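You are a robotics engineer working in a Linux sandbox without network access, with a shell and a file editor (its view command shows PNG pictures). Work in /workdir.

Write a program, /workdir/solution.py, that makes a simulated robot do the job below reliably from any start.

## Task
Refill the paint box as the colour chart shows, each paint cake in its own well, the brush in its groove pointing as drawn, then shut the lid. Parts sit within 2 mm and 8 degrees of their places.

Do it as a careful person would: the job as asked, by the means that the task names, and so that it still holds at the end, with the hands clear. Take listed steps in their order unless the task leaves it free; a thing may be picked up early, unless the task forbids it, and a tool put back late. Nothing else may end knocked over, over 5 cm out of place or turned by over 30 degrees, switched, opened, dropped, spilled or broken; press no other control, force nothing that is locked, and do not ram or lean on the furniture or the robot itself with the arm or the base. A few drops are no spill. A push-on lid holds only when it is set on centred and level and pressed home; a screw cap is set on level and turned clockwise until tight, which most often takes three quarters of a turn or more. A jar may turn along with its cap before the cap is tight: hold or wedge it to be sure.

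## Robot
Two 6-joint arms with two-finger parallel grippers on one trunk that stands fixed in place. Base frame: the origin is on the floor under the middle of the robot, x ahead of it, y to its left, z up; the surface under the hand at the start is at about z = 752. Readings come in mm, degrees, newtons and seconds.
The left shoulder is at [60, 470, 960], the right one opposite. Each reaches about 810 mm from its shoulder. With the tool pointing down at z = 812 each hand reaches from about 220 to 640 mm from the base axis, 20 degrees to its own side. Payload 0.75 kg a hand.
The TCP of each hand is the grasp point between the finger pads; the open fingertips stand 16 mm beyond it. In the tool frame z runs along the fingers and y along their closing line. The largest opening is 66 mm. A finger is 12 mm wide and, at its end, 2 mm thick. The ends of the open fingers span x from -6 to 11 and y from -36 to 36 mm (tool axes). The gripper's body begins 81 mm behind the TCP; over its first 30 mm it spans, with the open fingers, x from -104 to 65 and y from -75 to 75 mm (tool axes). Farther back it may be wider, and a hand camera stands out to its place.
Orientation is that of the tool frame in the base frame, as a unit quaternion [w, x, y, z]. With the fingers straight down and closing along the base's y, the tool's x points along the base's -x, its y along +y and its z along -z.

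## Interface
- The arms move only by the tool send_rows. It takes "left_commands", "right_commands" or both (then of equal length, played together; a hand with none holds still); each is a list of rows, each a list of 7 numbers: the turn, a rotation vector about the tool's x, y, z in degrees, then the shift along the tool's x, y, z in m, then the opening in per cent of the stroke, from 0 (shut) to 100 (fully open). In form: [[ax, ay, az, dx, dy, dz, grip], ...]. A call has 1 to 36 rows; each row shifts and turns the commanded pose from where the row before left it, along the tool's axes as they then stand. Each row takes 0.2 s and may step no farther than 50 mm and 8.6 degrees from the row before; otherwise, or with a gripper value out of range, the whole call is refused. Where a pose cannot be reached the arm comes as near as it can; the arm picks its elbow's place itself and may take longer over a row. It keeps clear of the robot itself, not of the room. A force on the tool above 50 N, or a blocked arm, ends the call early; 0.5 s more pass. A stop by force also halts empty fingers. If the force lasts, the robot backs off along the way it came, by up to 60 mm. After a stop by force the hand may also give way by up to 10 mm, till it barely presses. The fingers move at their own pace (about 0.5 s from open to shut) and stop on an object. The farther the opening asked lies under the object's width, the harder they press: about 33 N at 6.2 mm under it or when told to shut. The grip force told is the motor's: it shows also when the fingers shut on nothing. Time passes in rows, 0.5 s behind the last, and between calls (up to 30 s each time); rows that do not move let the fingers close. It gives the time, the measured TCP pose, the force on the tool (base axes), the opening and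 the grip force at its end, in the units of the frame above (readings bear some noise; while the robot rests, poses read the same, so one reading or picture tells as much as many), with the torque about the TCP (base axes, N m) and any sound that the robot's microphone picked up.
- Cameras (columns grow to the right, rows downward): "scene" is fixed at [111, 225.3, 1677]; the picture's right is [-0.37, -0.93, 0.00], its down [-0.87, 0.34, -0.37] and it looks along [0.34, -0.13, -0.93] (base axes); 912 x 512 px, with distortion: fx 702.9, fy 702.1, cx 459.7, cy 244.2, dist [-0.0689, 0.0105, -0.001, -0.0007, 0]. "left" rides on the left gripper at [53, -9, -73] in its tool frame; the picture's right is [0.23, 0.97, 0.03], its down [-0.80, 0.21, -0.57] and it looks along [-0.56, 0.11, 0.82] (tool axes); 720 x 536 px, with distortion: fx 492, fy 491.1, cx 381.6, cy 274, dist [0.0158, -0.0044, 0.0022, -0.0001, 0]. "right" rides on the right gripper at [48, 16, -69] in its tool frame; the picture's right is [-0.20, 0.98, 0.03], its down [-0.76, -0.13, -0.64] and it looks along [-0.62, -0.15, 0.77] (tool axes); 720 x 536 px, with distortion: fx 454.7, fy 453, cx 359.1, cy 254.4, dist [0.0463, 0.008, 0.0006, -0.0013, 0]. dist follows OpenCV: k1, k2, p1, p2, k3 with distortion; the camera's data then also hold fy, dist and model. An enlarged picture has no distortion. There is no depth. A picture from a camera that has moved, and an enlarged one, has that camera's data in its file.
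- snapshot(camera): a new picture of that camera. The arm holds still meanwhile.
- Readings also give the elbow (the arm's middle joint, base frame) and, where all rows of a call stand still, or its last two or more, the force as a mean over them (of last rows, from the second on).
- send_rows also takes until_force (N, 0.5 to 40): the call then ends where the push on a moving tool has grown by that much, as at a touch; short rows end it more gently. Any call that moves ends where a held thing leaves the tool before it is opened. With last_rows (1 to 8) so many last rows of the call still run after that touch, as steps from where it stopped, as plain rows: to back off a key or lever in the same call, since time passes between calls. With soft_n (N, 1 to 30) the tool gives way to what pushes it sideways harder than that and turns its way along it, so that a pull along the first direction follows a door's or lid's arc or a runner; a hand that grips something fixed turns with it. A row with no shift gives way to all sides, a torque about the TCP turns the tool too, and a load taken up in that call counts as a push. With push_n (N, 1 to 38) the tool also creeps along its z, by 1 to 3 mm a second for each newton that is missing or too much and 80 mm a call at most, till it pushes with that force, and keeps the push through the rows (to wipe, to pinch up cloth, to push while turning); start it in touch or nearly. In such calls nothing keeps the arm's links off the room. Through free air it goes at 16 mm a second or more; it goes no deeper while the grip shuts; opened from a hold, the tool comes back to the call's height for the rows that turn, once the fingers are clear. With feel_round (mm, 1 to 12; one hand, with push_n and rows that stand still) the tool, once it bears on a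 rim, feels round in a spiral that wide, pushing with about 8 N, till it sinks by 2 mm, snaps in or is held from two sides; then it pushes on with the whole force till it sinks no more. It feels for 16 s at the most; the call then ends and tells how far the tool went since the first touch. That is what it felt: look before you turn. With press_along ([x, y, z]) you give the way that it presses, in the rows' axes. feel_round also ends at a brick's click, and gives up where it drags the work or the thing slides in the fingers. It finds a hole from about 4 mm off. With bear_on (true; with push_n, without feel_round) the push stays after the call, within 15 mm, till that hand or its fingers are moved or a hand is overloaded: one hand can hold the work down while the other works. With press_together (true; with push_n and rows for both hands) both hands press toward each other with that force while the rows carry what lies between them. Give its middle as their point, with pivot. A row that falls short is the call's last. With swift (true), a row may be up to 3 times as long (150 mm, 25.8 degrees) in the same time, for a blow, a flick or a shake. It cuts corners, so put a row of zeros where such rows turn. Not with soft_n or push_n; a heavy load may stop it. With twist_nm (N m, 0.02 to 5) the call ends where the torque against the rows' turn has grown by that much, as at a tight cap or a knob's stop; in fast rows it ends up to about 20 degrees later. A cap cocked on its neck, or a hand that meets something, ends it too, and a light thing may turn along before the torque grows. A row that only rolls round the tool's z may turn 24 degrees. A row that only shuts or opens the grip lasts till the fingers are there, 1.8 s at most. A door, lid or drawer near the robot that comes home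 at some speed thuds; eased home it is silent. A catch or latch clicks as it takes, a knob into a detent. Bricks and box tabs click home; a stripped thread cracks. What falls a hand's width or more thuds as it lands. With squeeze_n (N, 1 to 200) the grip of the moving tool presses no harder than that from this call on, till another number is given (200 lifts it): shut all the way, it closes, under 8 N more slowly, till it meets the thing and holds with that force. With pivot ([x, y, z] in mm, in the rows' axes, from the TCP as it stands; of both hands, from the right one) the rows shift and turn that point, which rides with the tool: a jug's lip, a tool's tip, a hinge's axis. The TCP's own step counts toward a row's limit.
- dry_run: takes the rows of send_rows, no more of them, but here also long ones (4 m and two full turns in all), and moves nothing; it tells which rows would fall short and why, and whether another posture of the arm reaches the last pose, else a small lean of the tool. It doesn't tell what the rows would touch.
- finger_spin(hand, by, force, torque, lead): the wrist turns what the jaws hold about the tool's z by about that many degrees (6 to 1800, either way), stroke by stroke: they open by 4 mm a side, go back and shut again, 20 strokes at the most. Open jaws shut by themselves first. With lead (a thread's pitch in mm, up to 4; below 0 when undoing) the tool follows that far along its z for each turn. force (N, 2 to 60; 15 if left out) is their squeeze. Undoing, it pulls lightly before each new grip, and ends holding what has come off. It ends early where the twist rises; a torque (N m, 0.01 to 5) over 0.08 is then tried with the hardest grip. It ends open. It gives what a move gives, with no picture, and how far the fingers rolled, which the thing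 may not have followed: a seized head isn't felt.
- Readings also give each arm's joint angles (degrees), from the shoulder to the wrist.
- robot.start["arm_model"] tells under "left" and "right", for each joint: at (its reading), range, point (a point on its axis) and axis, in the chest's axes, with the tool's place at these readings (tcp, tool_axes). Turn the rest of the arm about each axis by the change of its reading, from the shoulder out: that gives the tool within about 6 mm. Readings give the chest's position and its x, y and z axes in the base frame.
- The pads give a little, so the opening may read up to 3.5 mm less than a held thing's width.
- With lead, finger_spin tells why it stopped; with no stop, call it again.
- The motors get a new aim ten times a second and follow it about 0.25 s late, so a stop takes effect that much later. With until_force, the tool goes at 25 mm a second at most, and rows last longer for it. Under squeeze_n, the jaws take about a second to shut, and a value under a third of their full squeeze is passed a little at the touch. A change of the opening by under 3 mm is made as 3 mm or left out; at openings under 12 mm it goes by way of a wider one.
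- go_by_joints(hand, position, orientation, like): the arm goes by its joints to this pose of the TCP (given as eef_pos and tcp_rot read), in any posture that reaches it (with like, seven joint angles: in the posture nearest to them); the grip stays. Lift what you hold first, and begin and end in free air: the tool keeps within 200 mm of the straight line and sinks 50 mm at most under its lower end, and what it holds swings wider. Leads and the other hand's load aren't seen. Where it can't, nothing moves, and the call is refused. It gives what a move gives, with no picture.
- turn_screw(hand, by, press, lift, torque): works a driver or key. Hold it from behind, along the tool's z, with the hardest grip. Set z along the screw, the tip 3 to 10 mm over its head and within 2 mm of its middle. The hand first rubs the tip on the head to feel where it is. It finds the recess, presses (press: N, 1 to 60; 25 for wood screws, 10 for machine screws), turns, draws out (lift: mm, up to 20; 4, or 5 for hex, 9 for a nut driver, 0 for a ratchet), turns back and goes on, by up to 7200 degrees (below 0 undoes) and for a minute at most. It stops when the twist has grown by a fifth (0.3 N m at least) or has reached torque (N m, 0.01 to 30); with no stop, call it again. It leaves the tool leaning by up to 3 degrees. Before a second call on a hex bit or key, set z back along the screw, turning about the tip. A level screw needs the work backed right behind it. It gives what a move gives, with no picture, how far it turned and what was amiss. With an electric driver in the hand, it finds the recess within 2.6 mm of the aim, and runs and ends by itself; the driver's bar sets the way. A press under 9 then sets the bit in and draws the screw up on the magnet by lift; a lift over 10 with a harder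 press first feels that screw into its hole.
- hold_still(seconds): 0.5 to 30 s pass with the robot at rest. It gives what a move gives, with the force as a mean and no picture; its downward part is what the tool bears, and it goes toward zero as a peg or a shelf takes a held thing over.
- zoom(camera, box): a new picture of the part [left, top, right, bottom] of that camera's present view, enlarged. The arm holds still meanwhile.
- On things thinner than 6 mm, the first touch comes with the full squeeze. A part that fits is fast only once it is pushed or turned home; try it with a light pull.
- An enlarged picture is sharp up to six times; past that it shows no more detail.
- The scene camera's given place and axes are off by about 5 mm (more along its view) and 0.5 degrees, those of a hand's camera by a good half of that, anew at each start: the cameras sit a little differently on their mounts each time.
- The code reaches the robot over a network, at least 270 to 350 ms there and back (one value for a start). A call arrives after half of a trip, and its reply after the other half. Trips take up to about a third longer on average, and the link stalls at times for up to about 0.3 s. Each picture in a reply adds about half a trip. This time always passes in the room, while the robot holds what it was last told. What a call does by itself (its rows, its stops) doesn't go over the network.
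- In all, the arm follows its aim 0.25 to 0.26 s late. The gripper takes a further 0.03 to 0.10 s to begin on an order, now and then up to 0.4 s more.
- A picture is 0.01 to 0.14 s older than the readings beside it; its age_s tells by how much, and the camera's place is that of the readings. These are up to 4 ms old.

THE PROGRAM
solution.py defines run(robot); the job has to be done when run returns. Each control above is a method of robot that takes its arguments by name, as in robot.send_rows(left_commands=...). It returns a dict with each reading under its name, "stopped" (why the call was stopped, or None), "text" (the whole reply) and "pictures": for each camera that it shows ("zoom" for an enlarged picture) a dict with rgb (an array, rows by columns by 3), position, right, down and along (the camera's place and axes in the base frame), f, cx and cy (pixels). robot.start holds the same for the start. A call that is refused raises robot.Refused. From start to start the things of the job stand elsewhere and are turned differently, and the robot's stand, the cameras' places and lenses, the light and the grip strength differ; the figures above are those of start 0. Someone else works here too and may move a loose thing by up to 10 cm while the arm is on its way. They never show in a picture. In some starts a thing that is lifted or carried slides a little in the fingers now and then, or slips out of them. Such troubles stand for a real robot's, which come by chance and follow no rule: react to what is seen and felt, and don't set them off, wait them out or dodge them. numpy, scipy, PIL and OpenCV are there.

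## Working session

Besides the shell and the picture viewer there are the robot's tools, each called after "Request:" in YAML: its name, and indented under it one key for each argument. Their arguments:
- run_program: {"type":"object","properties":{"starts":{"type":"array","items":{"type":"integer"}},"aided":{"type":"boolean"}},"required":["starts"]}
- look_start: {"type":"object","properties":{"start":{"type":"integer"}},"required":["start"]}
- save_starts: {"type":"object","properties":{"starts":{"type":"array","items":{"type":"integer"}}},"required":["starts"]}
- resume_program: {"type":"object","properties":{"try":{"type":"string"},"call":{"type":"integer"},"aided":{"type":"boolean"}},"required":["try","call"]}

Start 0 reads:
clock: 0.0
left_eef_pos: [348.9, 230.3, 1077.5]
left_tcp_rot: [-0.009, 0.002, 1.0, 0.007]
left_ft_force: [-1.0, 1.5, 0.2]
left_torque: [-0.02, -0.04, 0.02]
left_grip_width: 65.9
left_finger_force: 0.1
left_joint angles: [39.7, 4.1, 0.0, 81.7, 0.0, 95.6, 39.4]
left_elbow: [121.9, 418.1, 1255.0]
right_eef_pos: [343.3, -75.1, 980.7]
right_tcp_rot: [-0.008, -0.003, 1.0, -0.01]
right_ft_force: [0.7, 0.4, 0.1]
right_torque: [0.0, 0.02, -0.01]
right_grip_width: 65.9
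right_finger_force: 0.0
right_joint angles: [54.3, 27.5, 0.0, 65.9, 0.1, 87.9, 53.9]
right_elbow: [172.0, -314.0, 1198.1]
chest position: [0.0, -0.0, 959.9]
chest axes: [[1.0, 0.0, 0.0], [0.0, 1.0, 0.0], [0.0, 0.0, 1.0]]
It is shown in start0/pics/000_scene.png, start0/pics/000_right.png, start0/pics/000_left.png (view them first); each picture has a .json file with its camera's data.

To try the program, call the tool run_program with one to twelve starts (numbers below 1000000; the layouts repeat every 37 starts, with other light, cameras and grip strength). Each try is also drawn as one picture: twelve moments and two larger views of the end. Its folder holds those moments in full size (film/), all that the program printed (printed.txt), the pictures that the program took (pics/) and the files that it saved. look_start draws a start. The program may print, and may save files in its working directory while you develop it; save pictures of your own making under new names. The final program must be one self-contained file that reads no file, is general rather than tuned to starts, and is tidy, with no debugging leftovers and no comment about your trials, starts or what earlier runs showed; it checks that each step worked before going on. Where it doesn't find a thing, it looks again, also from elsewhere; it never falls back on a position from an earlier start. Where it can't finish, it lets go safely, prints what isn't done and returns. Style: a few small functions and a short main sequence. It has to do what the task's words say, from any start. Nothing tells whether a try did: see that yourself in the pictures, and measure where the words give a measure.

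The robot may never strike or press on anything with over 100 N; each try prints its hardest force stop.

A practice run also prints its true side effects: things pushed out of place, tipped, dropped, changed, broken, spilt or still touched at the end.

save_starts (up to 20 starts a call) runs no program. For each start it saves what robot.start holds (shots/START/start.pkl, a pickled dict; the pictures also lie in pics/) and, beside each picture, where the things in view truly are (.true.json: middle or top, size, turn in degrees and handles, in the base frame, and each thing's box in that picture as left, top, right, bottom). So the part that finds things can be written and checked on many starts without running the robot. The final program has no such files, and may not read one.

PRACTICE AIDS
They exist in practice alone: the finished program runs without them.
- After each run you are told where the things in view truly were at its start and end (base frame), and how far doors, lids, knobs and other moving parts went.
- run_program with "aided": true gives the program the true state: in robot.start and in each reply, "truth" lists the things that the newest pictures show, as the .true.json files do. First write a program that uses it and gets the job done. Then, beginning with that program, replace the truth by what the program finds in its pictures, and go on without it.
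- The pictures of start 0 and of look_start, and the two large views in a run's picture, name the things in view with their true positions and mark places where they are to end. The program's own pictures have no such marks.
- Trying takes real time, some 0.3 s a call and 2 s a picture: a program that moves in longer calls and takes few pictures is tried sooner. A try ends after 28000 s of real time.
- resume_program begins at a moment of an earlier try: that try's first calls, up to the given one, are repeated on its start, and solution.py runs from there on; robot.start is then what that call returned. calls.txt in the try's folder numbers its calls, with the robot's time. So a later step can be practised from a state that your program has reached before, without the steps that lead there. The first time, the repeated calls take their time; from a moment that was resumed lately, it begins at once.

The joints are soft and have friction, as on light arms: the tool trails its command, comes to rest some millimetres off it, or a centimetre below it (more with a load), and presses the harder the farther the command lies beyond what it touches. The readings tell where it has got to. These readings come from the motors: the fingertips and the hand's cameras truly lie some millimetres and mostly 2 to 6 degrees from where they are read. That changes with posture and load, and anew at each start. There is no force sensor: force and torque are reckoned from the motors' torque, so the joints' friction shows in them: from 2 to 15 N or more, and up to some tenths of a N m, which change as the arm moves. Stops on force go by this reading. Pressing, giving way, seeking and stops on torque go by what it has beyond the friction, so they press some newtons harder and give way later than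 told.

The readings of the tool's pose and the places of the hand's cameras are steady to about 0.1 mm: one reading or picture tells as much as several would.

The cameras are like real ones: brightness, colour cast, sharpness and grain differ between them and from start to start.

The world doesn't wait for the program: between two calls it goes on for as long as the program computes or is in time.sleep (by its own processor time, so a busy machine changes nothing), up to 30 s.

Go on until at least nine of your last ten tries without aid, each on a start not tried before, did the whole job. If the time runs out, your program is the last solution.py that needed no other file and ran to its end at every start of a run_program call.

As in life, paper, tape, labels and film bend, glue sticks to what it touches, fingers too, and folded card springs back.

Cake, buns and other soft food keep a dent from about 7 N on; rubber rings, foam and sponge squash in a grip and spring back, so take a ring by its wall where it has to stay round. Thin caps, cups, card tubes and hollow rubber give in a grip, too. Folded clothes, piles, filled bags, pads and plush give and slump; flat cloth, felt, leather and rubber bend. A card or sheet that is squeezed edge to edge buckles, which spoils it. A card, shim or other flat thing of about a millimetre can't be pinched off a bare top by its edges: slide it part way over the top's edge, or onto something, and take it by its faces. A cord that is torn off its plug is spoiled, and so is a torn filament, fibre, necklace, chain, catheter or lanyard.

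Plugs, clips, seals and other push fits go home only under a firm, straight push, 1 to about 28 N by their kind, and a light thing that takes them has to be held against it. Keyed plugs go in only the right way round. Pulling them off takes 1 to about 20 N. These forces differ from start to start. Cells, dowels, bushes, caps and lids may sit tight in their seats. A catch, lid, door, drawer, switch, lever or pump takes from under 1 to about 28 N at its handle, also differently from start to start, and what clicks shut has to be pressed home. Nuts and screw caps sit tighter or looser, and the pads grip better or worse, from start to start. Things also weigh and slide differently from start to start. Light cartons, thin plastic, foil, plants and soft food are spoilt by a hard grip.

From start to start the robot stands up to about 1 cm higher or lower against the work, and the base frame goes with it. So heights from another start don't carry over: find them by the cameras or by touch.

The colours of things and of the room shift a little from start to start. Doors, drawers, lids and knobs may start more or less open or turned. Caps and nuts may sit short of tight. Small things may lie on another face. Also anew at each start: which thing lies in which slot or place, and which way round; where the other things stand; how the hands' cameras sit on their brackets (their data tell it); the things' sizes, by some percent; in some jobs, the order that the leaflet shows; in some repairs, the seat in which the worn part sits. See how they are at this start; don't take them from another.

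```bash
cd /workdir; ls -laR . | head -50; cat start0/pics/*.json; nproc; free -g; python3 -V
```

```text
.:
total 16
drwxr-xr-x  4 agent agent 4096 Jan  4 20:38 .
drwxr-xr-x 22 root  root  4096 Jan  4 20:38 ..
drwxr-xr-x  2 agent agent 4096 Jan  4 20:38 pics
drwxr-xr-x  3 agent agent 4096 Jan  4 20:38 start0

./pics:
total 8
drwxr-xr-x 2 agent agent 4096 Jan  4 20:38 .
drwxr-xr-x 4 agent agent 4096 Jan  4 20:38 ..

./start0:
total 12
drwxr-xr-x 3 agent agent 4096 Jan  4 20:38 .
drwxr-xr-x 4 agent agent 4096 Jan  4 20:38 ..
drwxr-xr-x 2 agent agent 4096 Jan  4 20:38 pics

./start0/pics:
total 1692
drwxr-xr-x 2 agent agent   4096 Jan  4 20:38 .
drwxr-xr-x 3 agent agent   4096 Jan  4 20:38 ..
-rw-r--r-- 1 agent agent    276 Jan  1  1970 000_left.json
-rw-r--r-- 1 agent agent 485264 Jan  1  1970 000_left.png
-rw-r--r-- 1 agent agent    273 Jan  1  1970 000_right.json
-rw-r--r-- 1 agent agent 591407 Jan  1  1970 000_right.png
-rw-r--r-- 1 agent agent    276 Jan  1  1970 000_scene.json
-rw-r--r-- 1 agent agent 628655 Jan  1  1970 000_scene.png
{"position": [297.7, 220.7, 1150.7], "right": [-0.2287, 0.9734, -0.0144], "down": [0.8077, 0.1979, 0.5554], "along": [0.5435, 0.1154, -0.8314], "f": 492.0, "cx": 381.6, "cy": 274.0, "fy": 491.1, "dist": [0.0158, -0.0044, 0.0022, -0.0001, 0], "model": "radial", "age_s": 0.072}{"position": [296.6, -58.4, 1049.6], "right": [0.1881, 0.9807, -0.0534], "down": [0.771, -0.1139, 0.6266], "along": [0.6084, -0.159, -0.7775], "f": 454.7, "cx": 359.1, "cy": 254.4, "fy": 453.0, "dist": [0.0463, 0.008, 0.0006, -0.0013, 0], "model": "radial", "age_s": 0.071}{"position": [111.0, 225.3, 1677.0], "right": [-0.3656, -0.9308, 0.0], "down": [-0.8664, 0.3403, -0.3655], "along": [0.3402, -0.1336, -0.9308], "f": 702.9, "cx": 459.7, "cy": 244.2, "fy": 702.1, "dist":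 [-0.0689, 0.0105, -0.001, -0.0007, 0], "model": "radial", "age_s": 0.094}2
               total        used        free      shared  buff/cache   available
Mem:               3           0           3           0           0           3
Swap:              0           0           0
Python 3.13.15
```

View /workdir/start0/pics/000_scene.png

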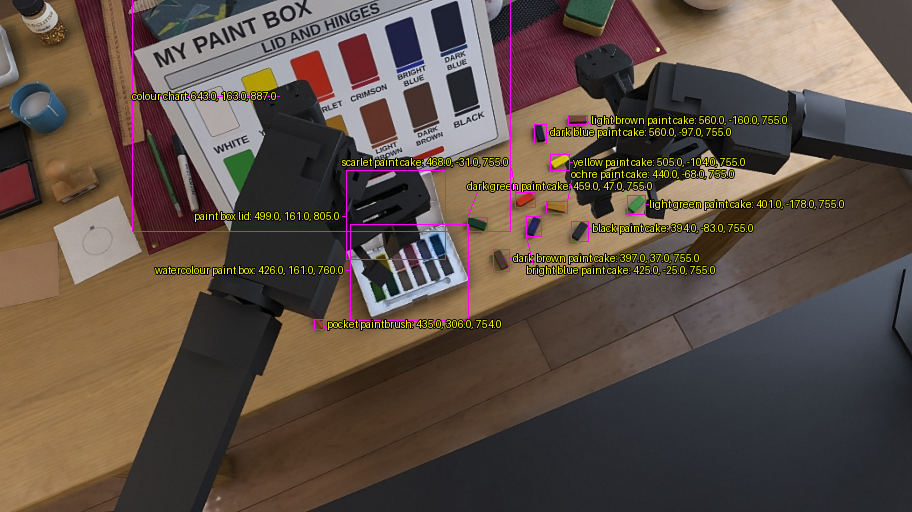

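View /workdir/start0/pics/000_right.png

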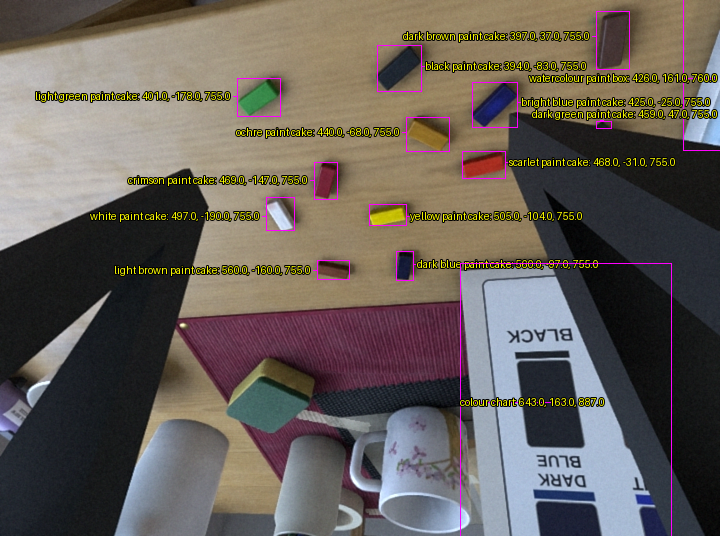

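View /workdir/start0/pics/000_left.png

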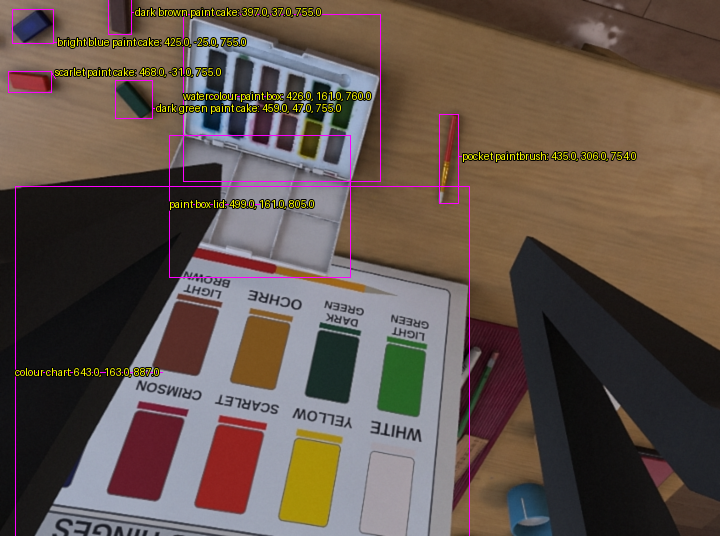

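Request:
save_starts:
  starts: [0,1,2,3,4,5,6,7,8,9,10,11,12,13,14,15,16,17,18,19]

```text
shots/0: start.pkl, pics/000_scene.true.json, pics/000_right.true.json, pics/000_left.true.json
shots/1: start.pkl, pics/000_scene.true.json, pics/000_right.true.json, pics/000_left.true.json
shots/2: start.pkl, pics/000_scene.true.json, pics/000_right.true.json, pics/000_left.true.json
shots/3: start.pkl, pics/000_scene.true.json, pics/000_right.true.json, pics/000_left.true.json
shots/4: start.pkl, pics/000_scene.true.json, pics/000_right.true.json, pics/000_left.true.json
shots/5: start.pkl, pics/000_scene.true.json, pics/000_right.true.json, pics/000_left.true.json
shots/6: start.pkl, pics/000_scene.true.json, pics/000_right.true.json, pics/000_left.true.json
shots/7: start.pkl, pics/000_scene.true.json, pics/000_right.true.json, pics/000_left.true.json
shots/8: start.pkl, pics/000_scene.true.json, pics/000_right.true.json, pics/000_left.true.json
shots/9: start.pkl, pics/000_scene.true.json, pics/000_right.true.json, pics/000_left.true.json
shots/10: start.pkl, pics/000_scene.true.json, pics/000_right.true.json, pics/000_left.true.json
shots/11: start.pkl, pics/000_scene.true.json, pics/000_right.true.json, pics/000_left.true.json
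shots/12: start.pkl, pics/000_scene.true.json, pics/000_right.true.json, pics/000_left.true.json
shots/13: start.pkl, pics/000_scene.true.json, pics/000_right.true.json, pics/000_left.true.json
shots/14: start.pkl, pics/000_scene.true.json, pics/000_right.true.json, pics/000_left.true.json
shots/15: start.pkl, pics/000_scene.true.json, pics/000_right.true.json, pics/000_left.true.json
shots/16: start.pkl, pics/000_scene.true.json, pics/000_right.true.json, pics/000_left.true.json
shots/17: start.pkl, pics/000_scene.true.json, pics/000_right.true.json, pics/000_left.true.json
shots/18: start.pkl, pics/000_scene.true.json, pics/000_right.true.json, pics/000_left.true.json
shots/19: start.pkl, pics/000_scene.true.json, pics/000_right.true.json, pics/000_left.true.json
```

Request:
look_start:
  start: 1

```text
clock: 0.0
left_eef_pos: [393.0, 317.2, 1032.5]
left_tcp_rot: [-0.01, 0.001, 1.0, 0.004]
left_ft_force: [0.4, -0.4, -0.2]
left_torque: [-0.04, 0.03, 0.02]
left_grip_width: 66.0
left_finger_force: 0.1
left_joint angles: [24.6, 2.4, 0.0, 92.4, 0.1, 86.4, 24.5]
left_elbow: [124.8, 440.2, 1257.2]
right_eef_pos: [339.8, -90.6, 1006.8]
right_tcp_rot: [-0.008, -0.004, 1.0, -0.01]
right_ft_force: [0.1, 0.3, 0.0]
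right_torque: [0.0, -0.01, -0.01]
right_grip_width: 66.0
right_finger_force: 0.0
right_joint angles: [53.6, 23.9, 0.0, 66.8, 0.1, 90.8, 53.1]
right_elbow: [165.1, -328.0, 1210.0]
chest position: [0.2, -0.1, 960.1]
chest axes: [[1.0, 0.0003, 0.0], [-0.0003, 1.0, 0.0], [0.0, 0.0, 1.0]]
pictures: runs/002_start1/pics/000_scene.png, runs/002_start1/pics/000_right.png, runs/002_start1/pics/000_left.png
```

```bash
cd /workdir; ls -la shots/0 shots/0/pics; cat shots/0/pics/000_scene.true.json; echo; cat shots/0/pics/000_left.true.json; echo; python3 -c "
import pickle
d=pickle.load(open('shots/0/start.pkl','rb'))
for k,v in d.items():
    if k=='pictures':
        for c,p in v.items(): print(c,{kk:(vv if kk!='rgb' else vv.shape) for kk,vv in p.items()})
    else: print(k,v)
"; pip list 2>/dev/null
```

```text
shots/0:
total 3648
drwxr-xr-x  3 agent agent    4096 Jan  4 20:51 .
drwxr-xr-x 22 agent agent    4096 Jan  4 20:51 ..
drwxr-xr-x  2 agent agent    4096 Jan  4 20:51 pics
-rw-r--r--  1 agent agent 3721318 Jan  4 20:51 start.pkl

shots/0/pics:
total 1712
drwxr-xr-x 2 agent agent   4096 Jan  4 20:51 .
drwxr-xr-x 3 agent agent   4096 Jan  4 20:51 ..
-rw-r--r-- 1 agent agent    276 Jan  1  1970 000_left.json
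-rw-r--r-- 1 agent agent 493253 Jan  1  1970 000_left.png
-rw-r--r-- 1 agent agent   2676 Jan  1  1970 000_left.true.json
-rw-r--r-- 1 agent agent    273 Jan  1  1970 000_right.json
-rw-r--r-- 1 agent agent 596186 Jan  1  1970 000_right.png
-rw-r--r-- 1 agent agent   2858 Jan  1  1970 000_right.true.json
-rw-r--r-- 1 agent agent    276 Jan  1  1970 000_scene.json
-rw-r--r-- 1 agent agent 624033 Jan  1  1970 000_scene.png
-rw-r--r-- 1 agent agent   2864 Jan  1  1970 000_scene.true.json
{"time_s": 0.0, "things": [{"name": "watercolour paint box", "centre": [426.0, 161.0, 760.0], "size": [140.0, 89.0, 17.0], "yaw": 90.0, "tilt": 0, "foot_top_z": [752.0, 769.0], "box": [350, 224, 468, 320]}, {"name": "light green paint cake", "centre": [401.0, -178.0, 755.0], "size": [12.0, 28.0, 7.0], "yaw": 24.0, "tilt": 0, "foot_top_z": [752.0, 759.0], "box": [627, 195, 645, 214]}, {"name": "white paint cake", "centre": [497.0, -190.0, 755.0], "size": [12.0, 28.0, 7.0], "yaw": 103.0, "tilt": 0, "foot_top_z": [752.0, 759.0]}, {"name": "dark green paint cake", "centre": [459.0, 47.0, 755.0], "size": [12.0, 28.0, 7.0], "yaw": 137.0, "tilt": 0, "foot_top_z": [752.0, 759.0], "box": [467, 217, 487, 231]}, {"name": "yellow paint cake", "centre": [505.0, -104.0, 755.0], "size": [12.0, 28.0, 7.0], "yaw": -171.0, "tilt": 0, "foot_top_z": [752.0, 759.0], "box": [550, 154, 569, 170]}, {"name": "ochre paint cake", "centre": [440.0, -68.0, 755.0], "size": [12.0, 28.0, 7.0], "yaw": -35.0, "tilt": 0, "foot_top_z": [752.0, 759.0], "box": [546, 201, 567, 213]}, {"name": "scarlet paint cake", "centre": [468.0, -31.0, 755.0], "size": [12.0, 28.0, 7.0], "yaw": -170.0, "tilt": 0, "foot_top_z": [752.0, 759.0], "box": [515, 192, 535, 207]}, {"name": "light brown paint cake", "centre": [560.0, -160.0, 755.0], "size":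 [12.0, 28.0, 7.0], "yaw": -20.0, "tilt": 0, "foot_top_z": [752.0, 759.0], "box": [568, 115, 587, 124]}, {"name": "crimson paint cake", "centre": [469.0, -147.0, 755.0], "size": [12.0, 28.0, 7.0], "yaw": -115.0, "tilt": 0, "foot_top_z": [752.0, 759.0]}, {"name": "dark brown paint cake", "centre": [397.0, 37.0, 755.0], "size": [12.0, 28.0, 7.0], "yaw": 93.0, "tilt": 0, "foot_top_z": [752.0, 759.0], "box": [493, 249, 509, 271]}, {"name": "bright blue paint cake", "centre": [425.0, -25.0, 755.0], "size": [12.0, 28.0, 7.0], "yaw": 43.0, "tilt": 0, "foot_top_z": [752.0, 759.0], "box": [526, 216, 541, 236]}, {"name": "black paint cake", "centre": [394.0, -83.0, 755.0], "size": [12.0, 28.0, 7.0], "yaw": 33.0, "tilt": 0, "foot_top_z": [752.0, 759.0], "box": [571, 221, 588, 241]}, {"name": "dark blue paint cake", "centre": [560.0, -97.0, 755.0], "size": [12.0, 28.0, 7.0], "yaw": 78.0, "tilt": 0, "foot_top_z": [752.0, 759.0], "box": [534, 124, 546, 143]}, {"name": "pocket paintbrush", "centre": [435.0, 306.0, 754.0], "size": [80.0, 5.0, 5.0], "yaw": 12.0, "tilt": 0, "foot_top_z": [751.0, 757.0], "box": [314, 319, 323, 329]}, {"name": "paint box lid", "centre": [499.0, 161.0, 805.0], "handles": [[518.0, 161.0, 843.0]], "moves": "turns", "axis": [0.0, 1.0, 0.0], "pivot": [470.0, 161.0, 769.0], "now": 122.0, "shut_open": [0.0, 122.0], "box": [346, 170, 445, 259]}, {"name": "colour chart", "centre": [643.0, 163.0, 887.0], "size": [420.0, 173.0, 265.0], "yaw": -88.0, "tilt": 0, "foot_top_z": [754.0, 1020.0], "box": [132, -34, 510, 231]}]}
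{"time_s": 0.0, "things": [{"name": "watercolour paint box", "centre": [426.0, 161.0, 760.0], "size": [140.0, 89.0, 17.0], "yaw": 90.0, "tilt": 0, "foot_top_z": [752.0, 769.0], "box": [183, 14, 380, 181]}, {"name": "light green paint cake", "centre": [401.0, -178.0, 755.0], "size": [12.0, 28.0, 7.0], "yaw": 24.0, "tilt": 0, "foot_top_z": [752.0, 759.0]}, {"name": "white paint cake", "centre": [497.0, -190.0, 755.0], "size": [12.0, 28.0, 7.0], "yaw": 103.0, "tilt": 0, "foot_top_z": [752.0, 759.0]}, {"name": "dark green paint cake", "centre": [459.0, 47.0, 755.0], "size": [12.0, 28.0, 7.0], "yaw": 137.0, "tilt": 0, "foot_top_z": [752.0, 759.0], "box": [115, 80, 152, 118]}, {"name": "yellow paint cake", "centre": [505.0, -104.0, 755.0], "size": [12.0, 28.0, 7.0], "yaw": -171.0, "tilt": 0, "foot_top_z": [752.0, 759.0]}, {"name": "ochre paint cake", "centre": [440.0, -68.0, 755.0], "size": [12.0, 28.0, 7.0], "yaw": -35.0, "tilt": 0, "foot_top_z": [752.0, 759.0]}, {"name": "scarlet paint cake", "centre": [468.0, -31.0, 755.0], "size": [12.0, 28.0, 7.0], "yaw": -170.0, "tilt": 0, "foot_top_z": [752.0, 759.0], "box": [8, 71, 51, 92]}, {"name": "light brown paint cake", "centre": [560.0, -160.0, 755.0], "size": [12.0, 28.0, 7.0], "yaw": -20.0, "tilt": 0, "foot_top_z": [752.0, 759.0]}, {"name": "crimson paint cake", "centre": [469.0, -147.0, 755.0], "size": [12.0, 28.0, 7.0], "yaw": -115.0, "tilt": 0, "foot_top_z": [752.0, 759.0]}, {"name": "dark brown paint cake", "centre": [397.0, 37.0, 755.0], "size": [12.0, 28.0, 7.0], "yaw": 93.0, "tilt": 0, "foot_top_z": [752.0, 759.0], "box": [108, -11, 131, 34]}, {"name": "bright blue paint cake", "centre": [425.0, -25.0, 755.0], "size": [12.0, 28.0, 7.0], "yaw": 43.0, "tilt": 0, "foot_top_z": [752.0, 759.0], "box": [12, 9, 53, 43]}, {"name":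 "black paint cake", "centre": [394.0, -83.0, 755.0], "size": [12.0, 28.0, 7.0], "yaw": 33.0, "tilt": 0, "foot_top_z": [752.0, 759.0]}, {"name": "dark blue paint cake", "centre": [560.0, -97.0, 755.0], "size": [12.0, 28.0, 7.0], "yaw": 78.0, "tilt": 0, "foot_top_z": [752.0, 759.0]}, {"name": "pocket paintbrush", "centre": [435.0, 306.0, 754.0], "size": [80.0, 5.0, 5.0], "yaw": 12.0, "tilt": 0, "foot_top_z": [751.0, 757.0], "box": [439, 114, 458, 203]}, {"name": "paint box lid", "centre": [499.0, 161.0, 805.0], "handles": [[518.0, 161.0, 843.0]], "moves": "turns", "axis": [0.0, 1.0, 0.0], "pivot": [470.0, 161.0, 769.0], "now": 122.0, "shut_open": [0.0, 122.0], "box": [169, 135, 350, 277]}, {"name": "colour chart", "centre": [643.0, 163.0, 887.0], "size": [420.0, 173.0, 265.0], "yaw": -88.0, "tilt": 0, "foot_top_z": [754.0, 1020.0], "box": [15, 186, 469, 562]}]}
stopped None
text clock: 0.0
left_eef_pos: [348.9, 230.3, 1077.5]
left_tcp_rot: [-0.009, 0.002, 1.0, 0.007]
left_ft_force: [-1.0, 1.5, 0.2]
left_torque: [-0.02, -0.04, 0.02]
left_grip_width: 65.9
left_finger_force: 0.1
left_joint angles: [39.7, 4.1, 0.0, 81.7, 0.0, 95.6, 39.4]
left_elbow: [121.9, 418.1, 1255.0]
right_eef_pos: [343.3, -75.1, 980.7]
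right_tcp_rot: [-0.008, -0.003, 1.0, -0.01]
right_ft_force: [0.7, 0.4, 0.1]
right_torque: [0.0, 0.02, -0.01]
right_grip_width: 65.9
right_finger_force: 0.0
right_joint angles: [54.3, 27.5, 0.0, 65.9, 0.1, 87.9, 53.9]
right_elbow: [172.0, -314.0, 1198.1]
chest position: [0.0, -0.0, 959.9]
chest axes: [[1.0, 0.0, 0.0], [0.0, 1.0, 0.0], [0.0, 0.0, 1.0]]
clock 0.0
left_eef_pos [348.9, 230.3, 1077.5]
left_tcp_rot [-0.009, 0.002, 1.0, 0.007]
left_ft_force [-1.0, 1.5, 0.2]
left_torque [-0.02, -0.04, 0.02]
left_grip_width 65.9
left_finger_force 0.1
left_joint angles [39.7, 4.1, 0.0, 81.7, 0.0, 95.6, 39.4]
left_elbow [121.9, 418.1, 1255.0]
right_eef_pos [343.3, -75.1, 980.7]
right_tcp_rot [-0.008, -0.003, 1.0, -0.01]
right_ft_force [0.7, 0.4, 0.1]
right_torque [0.0, 0.02, -0.01]
right_grip_width 65.9
right_finger_force 0.0
right_joint angles [54.3, 27.5, 0.0, 65.9, 0.1, 87.9, 53.9]
right_elbow [172.0, -314.0, 1198.1]
chest position [0.0, -0.0, 959.9]
chest axes [[1.0, 0.0, 0.0], [0.0, 1.0, 0.0], [0.0, 0.0, 1.0]]
scene {'position': array([ 111. ,  225.3, 1677. ]), 'right': array([-0.3656, -0.9308,  0.    ]), 'down': array([-0.8664,  0.3403, -0.3655]), 'along': array([ 0.3402, -0.1336, -0.9308]), 'f': 702.9, 'cx': 459.7, 'cy': 244.2, 'fy': 702.1, 'dist': array([-0.0689,  0.0105, -0.001 , -0.0007,  0.    ]), 'model': 'radial', 'age_s': 0.094, 'rgb': (512, 912, 3)}
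right {'position': array([ 296.6,  -58.4, 1049.6]), 'right': array([ 0.1881,  0.9807, -0.0534]), 'down': array([ 0.771 , -0.1139,  0.6266]), 'along': array([ 0.6084, -0.159 , -0.7775]), 'f': 454.7, 'cx': 359.1, 'cy': 254.4, 'fy': 453.0, 'dist': array([ 0.0463,  0.008 ,  0.0006, -0.0013,  0.    ]), 'model': 'radial', 'age_s': 0.071, 'rgb': (536, 720, 3)}
left {'position': array([ 297.7,  220.7, 1150.7]), 'right': array([-0.2287,  0.9734, -0.0144]), 'down': array([0.8077, 0.1979, 0.5554]), 'along': array([ 0.5435,  0.1154, -0.8314]), 'f': 492.0, 'cx': 381.6, 'cy': 274.0, 'fy': 491.1, 'dist': array([ 0.0158, -0.0044,  0.0022, -0.0001,  0.    ]), 'model': 'radial', 'age_s': 0.072, 'rgb': (536, 720, 3)}
arm_model {'left': {'at': [39.67, 4.07, 0.0, 81.67, -0.01, 95.57, 39.38], 'range': [[-175.0, 175.0], [-104.0, 70.0], [0.0, 0.0], [2.0, 178.0], [-175.0, 175.0], [-105.0, 126.0], [-175.0, 175.0]], 'point': [[60.0, 470.0, -48.0], [60.0, 470.0, 0.0], [60.0, 470.0, 0.0], [122.1, 418.5, 295.0], [275.6, 291.2, 309.9], [352.4, 227.5, 317.3], [350.5, 229.1, 212.6]], 'axis': [[0.0, 0.0, -1.0], [0.6384, 0.7697, 0.0], [0.0, 0.0, 0.0], [0.6384, 0.7697, 0.0], [-0.7676, 0.6366, -0.0744], [0.6384, 0.7697, 0.0002], [0.0174, -0.0147, 0.9997]], 'slides': [False, False, False, False, False, False, False], 'tcp': [349.0, 230.4, 117.6], 'tool_axes': [[-0.9999, 0.0041, 0.0167], [0.0043, 0.9999, 0.0146], [-0.0166, 0.0147, -0.9998]]}, 'right': {'at': [54.3, 27.54, 0.0, 65.93, 0.1, 87.93, 53.88], 'range': [[-175.0, 175.0], [-104.0, 70.0], [0.0, 0.0], [2.0, 178.0], [-175.0, 175.0], [-105.0, 126.0], [-175.0, 175.0]], 'point': [[60.0, -470.0, -48.1], [60.0, -470.0, 0.0], [60.0, -470.0, 0.0], [171.8, -314.5, 238.5], [288.3, -152.4, 226.4], [346.5, -71.3, 220.3], [344.9, -73.3, 115.6]], 'axis': [[0.0, 0.0,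 1.0], [-0.812, 0.5836, 0.0], [0.0, 0.0, 0.0], [-0.812, 0.5836, 0.0], [0.5825, 0.8106, -0.0605], [-0.812, 0.5837, 0.0018], [-0.0157, -0.0187, -0.9997]], 'slides': [False, False, False, False, False, False, False], 'tcp': [343.5, -75.1, 20.6], 'tool_axes': [[-0.9999, -0.0062, 0.015], [-0.0065, 0.9998, -0.0186], [-0.0149, -0.0187, -0.9997]]}}
```

View /workdir/runs/002_start1/pics/000_scene.png

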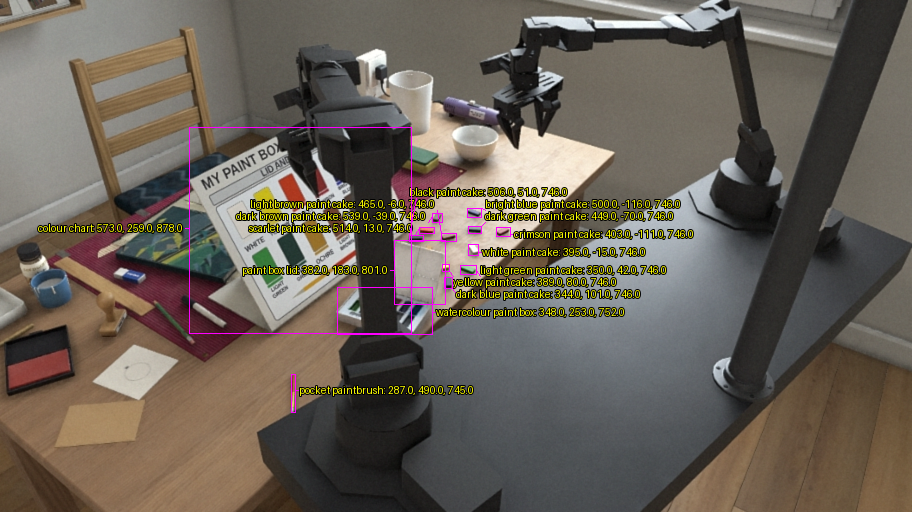

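View /workdir/runs/002_start1/pics/000_left.png

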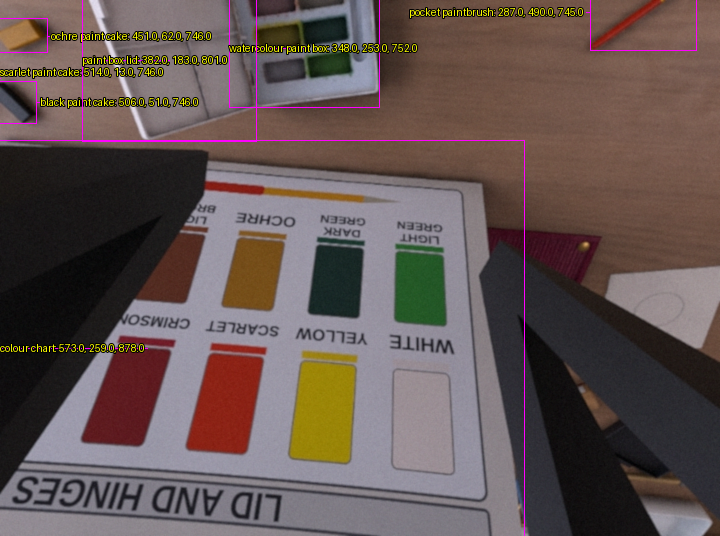

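Request:
save_starts:
  starts: [20,21,22,23,24,25,26,27,28,29,30,31,32,33,34,35,36]

```text
shots/20: start.pkl, pics/000_scene.true.json, pics/000_right.true.json, pics/000_left.true.json
shots/21: start.pkl, pics/000_scene.true.json, pics/000_right.true.json, pics/000_left.true.json
shots/22: start.pkl, pics/000_scene.true.json, pics/000_right.true.json, pics/000_left.true.json
shots/23: start.pkl, pics/000_scene.true.json, pics/000_right.true.json, pics/000_left.true.json
shots/24: start.pkl, pics/000_scene.true.json, pics/000_right.true.json, pics/000_left.true.json
shots/25: start.pkl, pics/000_scene.true.json, pics/000_right.true.json, pics/000_left.true.json
shots/26: start.pkl, pics/000_scene.true.json, pics/000_right.true.json, pics/000_left.true.json
shots/27: start.pkl, pics/000_scene.true.json, pics/000_right.true.json, pics/000_left.true.json
shots/28: start.pkl, pics/000_scene.true.json, pics/000_right.true.json, pics/000_left.true.json
shots/29: start.pkl, pics/000_scene.true.json, pics/000_right.true.json, pics/000_left.true.json
shots/30: start.pkl, pics/000_scene.true.json, pics/000_right.true.json, pics/000_left.true.json
shots/31: start.pkl, pics/000_scene.true.json, pics/000_right.true.json, pics/000_left.true.json
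shots/32: start.pkl, pics/000_scene.true.json, pics/000_right.true.json, pics/000_left.true.json
shots/33: start.pkl, pics/000_scene.true.json, pics/000_right.true.json, pics/000_left.true.json
shots/34: start.pkl, pics/000_scene.true.json, pics/000_right.true.json, pics/000_left.true.json
shots/35: start.pkl, pics/000_scene.true.json, pics/000_right.true.json, pics/000_left.true.json
shots/36: start.pkl, pics/000_scene.true.json, pics/000_right.true.json, pics/000_left.true.json
```

```bash
cd /workdir; cat > tab.py <<'E'
import json,pickle,glob,numpy as np
for s in range(37):
    try: d=pickle.load(open(f'shots/{s}/start.pkl','rb'))
    except: continue
    T={}
    for c in ['scene','left','right']:
        for t in json.load(open(f'shots/{s}/pics/000_{c}.true.json'))['things']: T[t['name']]=t
    b=T.get('watercolour paint box'); l=T.get('paint box lid'); br=T.get('pocket paintbrush'); ch=T.get('colour chart')
    ck=[t for n,t in T.items() if 'cake' in n]
    C=np.array([t['centre'] for t in ck])
    print(s,'box',b['centre'],b['size'],b['yaw'],'lid',l['now'],l['shut_open'],l['pivot'],'| br',br and (br['centre'],br['size'],br['yaw']),'| chart',ch['centre'],ch['yaw'],ch['size'])
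    print('    cakes',len(ck),C.min(0),C.max(0),set(tuple(t['size']) for t in ck),set(t['tilt'] for t in ck),'cam',d['pictures']['scene']['position'],d['pictures']['scene']['f'],d['pictures']['scene']['rgb'].shape,d['pictures']['left']['rgb'].shape, [n for n in T if 'cake' not in n and n not in('watercolour paint box','paint box lid','pocket paintbrush','colour chart')])
E
python3 tab.py
```

```text
0 box [426.0, 161.0, 760.0] [140.0, 89.0, 17.0] 90.0 lid 122.0 [0.0, 122.0] [470.0, 161.0, 769.0] | br ([435.0, 306.0, 754.0], [80.0, 5.0, 5.0], 12.0) | chart [643.0, 163.0, 887.0] -88.0 [420.0, 173.0, 265.0]
    cakes 12 [ 394. -190.  755.] [560.  47. 755.] {(12.0, 28.0, 7.0)} {0} cam [ 111.   225.3 1677. ] 702.9 (512, 912, 3) (536, 720, 3) []
1 box [348.0, 253.0, 752.0] [151.0, 96.0, 19.0] 26.0 lid 122.0 [0.0, 122.0] [369.0, 210.0, 761.0] | br ([287.0, 490.0, 745.0], [87.0, 5.0, 5.0], 147.0) | chart [573.0, 259.0, 878.0] -75.0 [420.0, 173.0, 265.0]
    cakes 12 [ 344. -116.  746.] [539. 101. 746.] {(13.0, 30.0, 8.0)} {0} cam [-457.8  827.4 1582. ] 695.9 (512, 912, 3) (536, 720, 3) []
2 box [399.0, 229.0, 761.0] [150.0, 96.0, 19.0] 5.0 lid 122.0 [0.0, 122.0] [404.0, 182.0, 770.0] | br ([402.0, 525.0, 754.0], [87.0, 5.0, 5.0], 51.0) | chart [604.0, 263.0, 887.0] -82.0 [420.0, 173.0, 265.0]
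    cakes 12 [ 366. -116.  756.] [566. 108. 756.] {(13.0, 30.0, 8.0)} {0} cam [ -43.9 -370.9 1446.9] 695.9 (512, 912, 3) (536, 720, 3) []
3 box [366.0, 128.0, 753.0] [143.0, 91.0, 18.0] 79.0 lid 122.0 [0.0, 122.0] [410.0, 119.0, 761.0] | br ([431.0, 295.0, 746.0], [82.0, 5.0, 5.0], -20.0) | chart [554.0, 61.0, 879.0] -95.0 [420.0, 173.0, 265.0]
    cakes 12 [ 269. -246.  748.] [459. -20. 748.] {(12.0, 28.0, 8.0)} {0} cam [ 153.4  738.7 1380.4] 675.5 (512, 912, 3) (536, 720, 3) []
4 box [384.0, 328.0, 751.0] [142.0, 90.0, 18.0] -6.0 lid 122.0 [0.0, 122.0] [380.0, 283.0, 760.0] | br ([274.0, 528.0, 745.0], [82.0, 5.0, 5.0], 129.0) | chart [594.0, 333.0, 878.0] -75.0 [420.0, 173.0, 265.0]
    cakes 12 [352. -49. 746.] [565. 160. 746.] {(12.0, 28.0, 7.0)} {0} cam [-368.7  619.6 1855.4] 695.9 (512, 912, 3) (536, 720, 3) []
5 box [533.0, 167.0, 760.0] [148.0, 94.0, 18.0] 91.0 lid 122.0 [0.0, 122.0] [580.0, 169.0, 769.0] | br ([527.0, 341.0, 754.0], [85.0, 5.0, 5.0], 24.0) | chart [715.0, 71.0, 886.0] -105.0 [420.0, 173.0, 265.0]
    cakes 12 [ 389. -239.  755.] [551.  39. 755.] {(13.0, 29.0, 8.0)} {0} cam [ 320.7  716.2 1459.1] 569.6 (512, 912, 3) (536, 720, 3) []
6 box [368.0, 187.0, 756.0] [150.0, 95.0, 18.0] 70.0 lid 122.0 [0.0, 122.0] [413.0, 172.0, 765.0] | br ([313.0, 283.0, 749.0], [86.0, 5.0, 5.0], 27.0) | chart [559.0, 182.0, 882.0] -87.0 [420.0, 173.0, 265.0]
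    cakes 12 [ 297. -170.  750.] [469.  18. 750.] {(13.0, 30.0, 8.0)} {0} cam [-471.9  749.5 2053.2] 689.0 (512, 912, 3) (536, 720, 3) []
7 box [305.0, 38.0, 763.0] [147.0, 94.0, 18.0] 81.0 lid 122.0 [0.0, 122.0] [350.0, 30.0, 772.0] | br ([376.0, 319.0, 757.0], [85.0, 5.0, 5.0], 105.0) | chart [512.0, 27.0, 890.0] -98.0 [420.0, 173.0, 265.0]
    cakes 12 [ 201. -289.  758.] [349. -70. 758.] {(13.0, 29.0, 8.0)} {0} cam [-130.1 -460.6 1591. ] 689.0 (512, 912, 3) (536, 720, 3) []
8 box [442.0, 174.0, 753.0] [147.0, 94.0, 18.0] -67.0 lid 122.0 [0.0, 122.0] [400.0, 156.0, 762.0] | br ([500.0, 284.0, 746.0], [85.0, 5.0, 5.0], -30.0) | chart [624.0, 133.0, 879.0] -98.0 [420.0, 173.0, 265.0]
    cakes 12 [ 323. -167.  747.] [483.  55. 747.] {(13.0, 29.0, 8.0)} {0} cam [ 126.2  655.6 1400.8] 709.9 (512, 912, 3) (536, 720, 3) []
9 box [373.0, 112.0, 751.0] [148.0, 94.0, 18.0] -39.0 lid 122.0 [0.0, 122.0] [344.0, 76.0, 760.0] | br ([319.0, 320.0, 745.0], [85.0, 5.0, 5.0], -80.0) | chart [562.0, 89.0, 878.0] -92.0 [420.0, 173.0, 265.0]
    cakes 12 [ 278. -225.  746.] [475. -29. 746.] {(13.0, 29.0, 8.0)} {0} cam [ -72.1   80.5 2032.2] 675.5 (512, 912, 3) (536, 720, 3) []Traceback (most recent call last):
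  File "/workdir/tab.py", line 11, in <module>
    print(s,'box',b['centre'],b['size'],b['yaw'],'lid',l['now'],l['shut_open'],l['pivot'],'| br',br and (br['centre'],br['size'],br['yaw']),'| chart',ch['centre'],ch['yaw'],ch['size'])
                                                                                                                                                      ~~^^^^^^^^^^
TypeError: 'NoneType' object is not subscriptable
```

```bash
cd /workdir; cat > tab.py <<'E'
import json,pickle,glob,numpy as np
for s in range(37):
    d=pickle.load(open(f'shots/{s}/start.pkl','rb'))
    T={}
    for c in ['scene','left','right']:
        for t in json.load(open(f'shots/{s}/pics/000_{c}.true.json'))['things']: T[t['name']]=t
    b=T.get('watercolour paint box'); l=T.get('paint box lid'); br=T.get('pocket paintbrush'); ch=T.get('colour chart')
    ck=[t for n,t in T.items() if 'cake' in n]
    C=np.array([t['centre'] for t in ck]).astype(int)
    f=lambda t:(np.array(t['centre']).astype(int).tolist(),t['yaw']) if t else None
    print(s,'box',f(b),b and b['size'][0],'lid',l and l['now'],'br',f(br),'ch',f(ch),len(ck),C.min(0)[:2],C.max(0)[:2],set(t['tilt'] for t in ck),'cam',d['pictures']['scene']['position'].astype(int),np.array(d['left_eef_pos']).astype(int),np.array(d['right_eef_pos']).astype(int))
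E
python3 tab.py
```

```text
0 box ([426, 161, 760], 90.0) 140.0 lid 122.0 br ([435, 306, 754], 12.0) ch ([643, 163, 887], -88.0) 12 [ 394 -190] [560  47] {0} cam [ 111  225 1677] [ 348  230 1077] [343 -75 980]
1 box ([348, 253, 752], 26.0) 151.0 lid 122.0 br ([287, 490, 745], 147.0) ch ([573, 259, 878], -75.0) 12 [ 344 -116] [539 101] {0} cam [-457  827 1582] [ 393  317 1032] [ 339  -90 1006]
2 box ([399, 229, 761], 5.0) 150.0 lid 122.0 br ([402, 525, 754], 51.0) ch ([604, 263, 887], -82.0) 12 [ 366 -116] [566 108] {0} cam [ -43 -370 1446] [ 328  259 1075] [345 -68 961]
3 box ([366, 128, 753], 79.0) 143.0 lid 122.0 br ([431, 295, 746], -20.0) ch ([554, 61, 879], -95.0) 12 [ 269 -246] [459 -20] {0} cam [ 153  738 1380] [ 264  118 1070] [ 262 -121 1072]
4 box ([384, 328, 751], -6.0) 142.0 lid 122.0 br ([274, 528, 745], 129.0) ch ([594, 333, 878], -75.0) 12 [352 -49] [565 160] {0} cam [-368  619 1855] [428 355 994] [ 286  -26 1060]
5 box ([533, 167, 760], 91.0) 148.0 lid 122.0 br ([527, 341, 754], 24.0) ch ([715, 71, 886], -105.0) 12 [ 389 -239] [551  39] {0} cam [ 320  716 1459] [ 333  118 1039] [ 309 -170 1045]
6 box ([368, 187, 756], 70.0) 150.0 lid 122.0 br ([313, 283, 749], 27.0) ch ([559, 182, 882], -87.0) 12 [ 297 -170] [469  18] {0} cam [-471  749 2053] [380 171 980] [ 275  -88 1048]
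7 box ([305, 38, 763], 81.0) 147.0 lid 122.0 br ([376, 319, 757], 105.0) ch ([512, 27, 890], -98.0) 12 [ 201 -289] [349 -70] {0} cam [-130 -460 1591] [357 -13 965] [ 373 -378 1004]
8 box ([442, 174, 753], -67.0) 147.0 lid 122.0 br ([500, 284, 746], -30.0) ch ([624, 133, 879], -98.0) 12 [ 323 -167] [483  55] {0} cam [ 126  655 1400] [ 326  136 1050] [ 315 -158 1044]
9 box ([373, 112, 751], -39.0) 148.0 lid 122.0 br ([319, 320, 745], -80.0) ch ([562, 89, 878], -92.0) 12 [ 278 -225] [475 -29] {0} cam [ -72   80 2032] [344  77 987] [ 346 -234 1077]
10 box ([539, 110, 757], -114.0) 142.0 lid 122.0 br ([537, 235, 751], 147.0) ch None 12 [ 360 -281] [518 -41] {0} cam [-111 -379 1439] [ 342   84 1008] [ 458 -300  992]
11 box ([371, 220, 763], 106.0) 155.0 lid 122.0 br ([375, 368, 756], -149.0) ch ([582, 254, 888], -84.0) 12 [ 330 -104] [492 109] {0} cam [ -51 -449 1332] [ 407  316 1048] [342 -82 992]
12 box ([483, 65, 758], 43.0) 137.0 lid 122.0 br ([461, 221, 752], 60.0) ch ([677, 35, 885], -100.0) 12 [ 374 -280] [546 -24] {0} cam [-139 -370 1424] [ 345   73 1001] [ 362 -269 1003]
13 box ([388, 144, 762], -159.0) 137.0 lid 122.0 br ([407, 357, 755], 32.0) ch ([592, 146, 888], -87.0) 12 [ 332 -228] [504  37] {0} cam [-127 -537 1248] [ 277   82 1074] [ 265 -113 1061]
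14 box ([516, 85, 766], 78.0) 144.0 lid 122.0 br ([627, 265, 760], -165.0) ch None 12 [ 377 -262] [559 -40] {0} cam [ -56 -341 1507] [ 343   80 1006] [ 349 -227 1051]
15 box ([331, 146, 748], 147.0) 135.0 lid 122.0 br ([266, 357, 742], 82.0) ch ([515, 129, 875], -96.0) 12 [ 229 -201] [383  65] {0} cam [ -55 -291 1565] [ 317  157 1069] [ 370 -191 1015]
16 box ([432, 39, 767], -178.0) 146.0 lid 122.0 br ([480, 246, 760], 155.0) ch None 12 [ 321 -257] [484 -51] {0} cam [-105 -304 1492] [ 282   59 1061] [ 358 -268 1051]
17 box ([442, 141, 764], -103.0) 155.0 lid 122.0 br ([521, 339, 757], 88.0) ch ([638, 135, 890], -99.0) 12 [ 318 -182] [499  33] {0} cam [-158 -269 1486] [395 131 963] [ 321 -145 1006]
18 box ([432, 256, 758], 136.0) 136.0 lid 122.0 br ([421, 400, 752], 7.0) ch ([632, 213, 885], -92.0) 12 [ 345 -104] [521 106] {0} cam [  12  700 1339] [ 363  206 1036] [ 341  -87 1017]
19 box ([304, 271, 766], -147.0) 149.0 lid 122.0 br ([235, 438, 759], -117.0) ch ([513, 245, 892], -77.0) 12 [ 311 -139] [473 127] {0} cam [ -44  266 1683] [ 357  338 1091] [ 285  -43 1038]
20 box ([421, 228, 755], 97.0) 142.0 lid 122.0 br ([439, 416, 749], -31.0) ch ([640, 264, 882], -86.0) 12 [385 -66] [563 147] {0} cam [ 180  167 1710] [334 306 996] [ 282  -58 1053]
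21 box ([412, 318, 763], -18.0) 151.0 lid 122.0 br ([386, 437, 756], 156.0) ch ([602, 212, 889], -94.0) 12 [ 322 -122] [474  98] {0} cam [  43 1086 1571] [ 352  225 1054] [ 284  -39 1058]
22 box ([366, 229, 760], 9.0) 155.0 lid 122.0 br ([380, 353, 753], -26.0) ch ([579, 225, 885], -78.0) 12 [ 347 -140] [492 108] {0} cam [ 101  -19 1663] [ 346  233 1043] [ 332 -117 1042]
23 box ([412, 130, 764], 73.0) 138.0 lid 122.0 br ([417, 250, 758], 21.0) ch ([604, 110, 891], -96.0) 12 [ 310 -187] [489  34] {0} cam [-626 -660 1958] [394 135 964] [ 317 -155 1014]
24 box ([418, 104, 758], -19.0) 140.0 lid 122.0 br ([430, 268, 752], -57.0) ch ([606, 139, 885], -87.0) 12 [ 334 -224] [519   7] {0} cam [-131    6 1494] [ 280   72 1076] [ 310 -168 1075]
25 box ([348, 61, 756], 85.0) 145.0 lid 122.0 br ([402, 303, 750], 11.0) ch ([514, 20, 883], -96.0) 11 [ 235 -276] [401 -59] {0} cam [-254 -485 1392] [ 340   92 1011] [ 451 -280  978]
26 box ([391, 130, 767], 148.0) 139.0 lid 122.0 br ([398, 287, 761], -84.0) ch ([578, 98, 894], -95.0) 12 [ 288 -234] [476  -1] {0} cam [  85 1173 1248] [ 281   67 1050] [ 318 -152 1012]
27 box ([386, 138, 751], 149.0) 135.0 lid 122.0 br ([330, 300, 745], 128.0) ch ([578, 105, 878], -92.0) 12 [ 300 -197] [448  -9] {0} cam [ 133  685 1390] [ 337  104 1041] [ 360 -210 1010]
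28 box ([469, 144, 768], 57.0) 138.0 lid 122.0 br ([482, 299, 762], -131.0) ch ([631, 92, 895], -103.0) 12 [ 347 -172] [487  43] {0} cam [-329 -546 1578] [ 367  199 1034] [ 270 -101 1054]
29 box ([426, 271, 752], -168.0) 145.0 lid 122.0 br ([408, 416, 746], -117.0) ch ([631, 320, 879], -79.0) 12 [399 -69] [608 164] {0} cam [ 108  829 1314] [ 386  402 1081] [ 286  -15 1030]
30 box ([298, 182, 764], 66.0) 140.0 lid 122.0 br ([278, 352, 757], 64.0) ch ([495, 198, 890], -89.0) 12 [ 250 -142] [418  72] {0} cam [-104 -485 1423] [ 366  200 1021] [345 -66 963]
31 box ([458, 267, 767], 173.0) 145.0 lid 122.0 br ([471, 375, 760], 179.0) ch ([672, 198, 893], -89.0) 12 [ 407 -144] [570 104] {0} cam [ 169  738 1399] [ 381  289 1059] [ 391 -140  967]
32 box ([402, 170, 769], -167.0) 145.0 lid 122.0 br ([370, 339, 762], -50.0) ch ([583, 115, 895], -92.0) 12 [ 300 -217] [485   9] {0} cam [  45 -332 1609] [ 328  130 1034] [ 354 -220 1032]
33 box ([369, 64, 763], -76.0) 153.0 lid 122.0 br ([383, 294, 756], 22.0) ch ([548, -8, 889], -103.0) 12 [ 235 -296] [405 -49] {0} cam [-145 -334 1534] [ 351   26 1000] [ 343 -307 1020]
34 box ([363, 312, 761], 89.0) 142.0 lid 122.0 br ([253, 472, 755], 138.0) ch ([538, 339, 888], -80.0) 12 [287 -56] [503 189] {0} cam [  13  803 1396] [ 370  373 1039] [284  28 959]
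35 box ([389, 74, 759], 75.0) 144.0 lid 122.0 br ([448, 289, 753], -3.0) ch ([562, 6, 886], -103.0) 12 [ 232 -278] [395 -58] {0} cam [-219 -299 1499] [ 345   72 1026] [ 349 -229 1015]
36 box ([384, 234, 749], 148.0) 136.0 lid 122.0 br ([336, 371, 743], 146.0) ch ([579, 174, 876], -93.0) 12 [295 -93] [445  62] {0} cam [ -85 -165 1542] [ 335  250 1072] [ 337  -99 1013]
```

```bash
cd /workdir; mkdir -p v; cat > mont.py <<'E'
import sys,cv2,numpy as np
def mont(files,out,cols,w):
    ims=[]
    for f in files:
        im=cv2.imread(f) if isinstance(f,str) else f
        im=cv2.resize(im,(w,int(im.shape[0]*w/im.shape[1])),interpolation=cv2.INTER_AREA); ims.append(im)
    h=max(i.shape[0] for i in ims)
    ims=[np.pad(i,((0,h-i.shape[0]),(0,0),(0,0))) for i in ims]
    while len(ims)%cols: ims.append(np.zeros_like(ims[0]))
    cv2.imwrite(out,np.vstack([np.hstack(ims[i:i+cols]) for i in range(0,len(ims),cols)]))
if __name__=='__main__':
    mont(sys.argv[4:],sys.argv[1],int(sys.argv[2]),int(sys.argv[3]))
E
python3 mont.py v/a.jpg 3 640 $(for s in 2 3 4 5 6 7 8 9 10 11 12 13; do echo shots/$s/pics/000_scene.png; done)
python3 mont.py v/b.jpg 4 480 $(for s in 2 3 4 5 6 7 8 9 10 11 12 13; do echo shots/$s/pics/000_left.png; done)
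```

```text
(no output)
```

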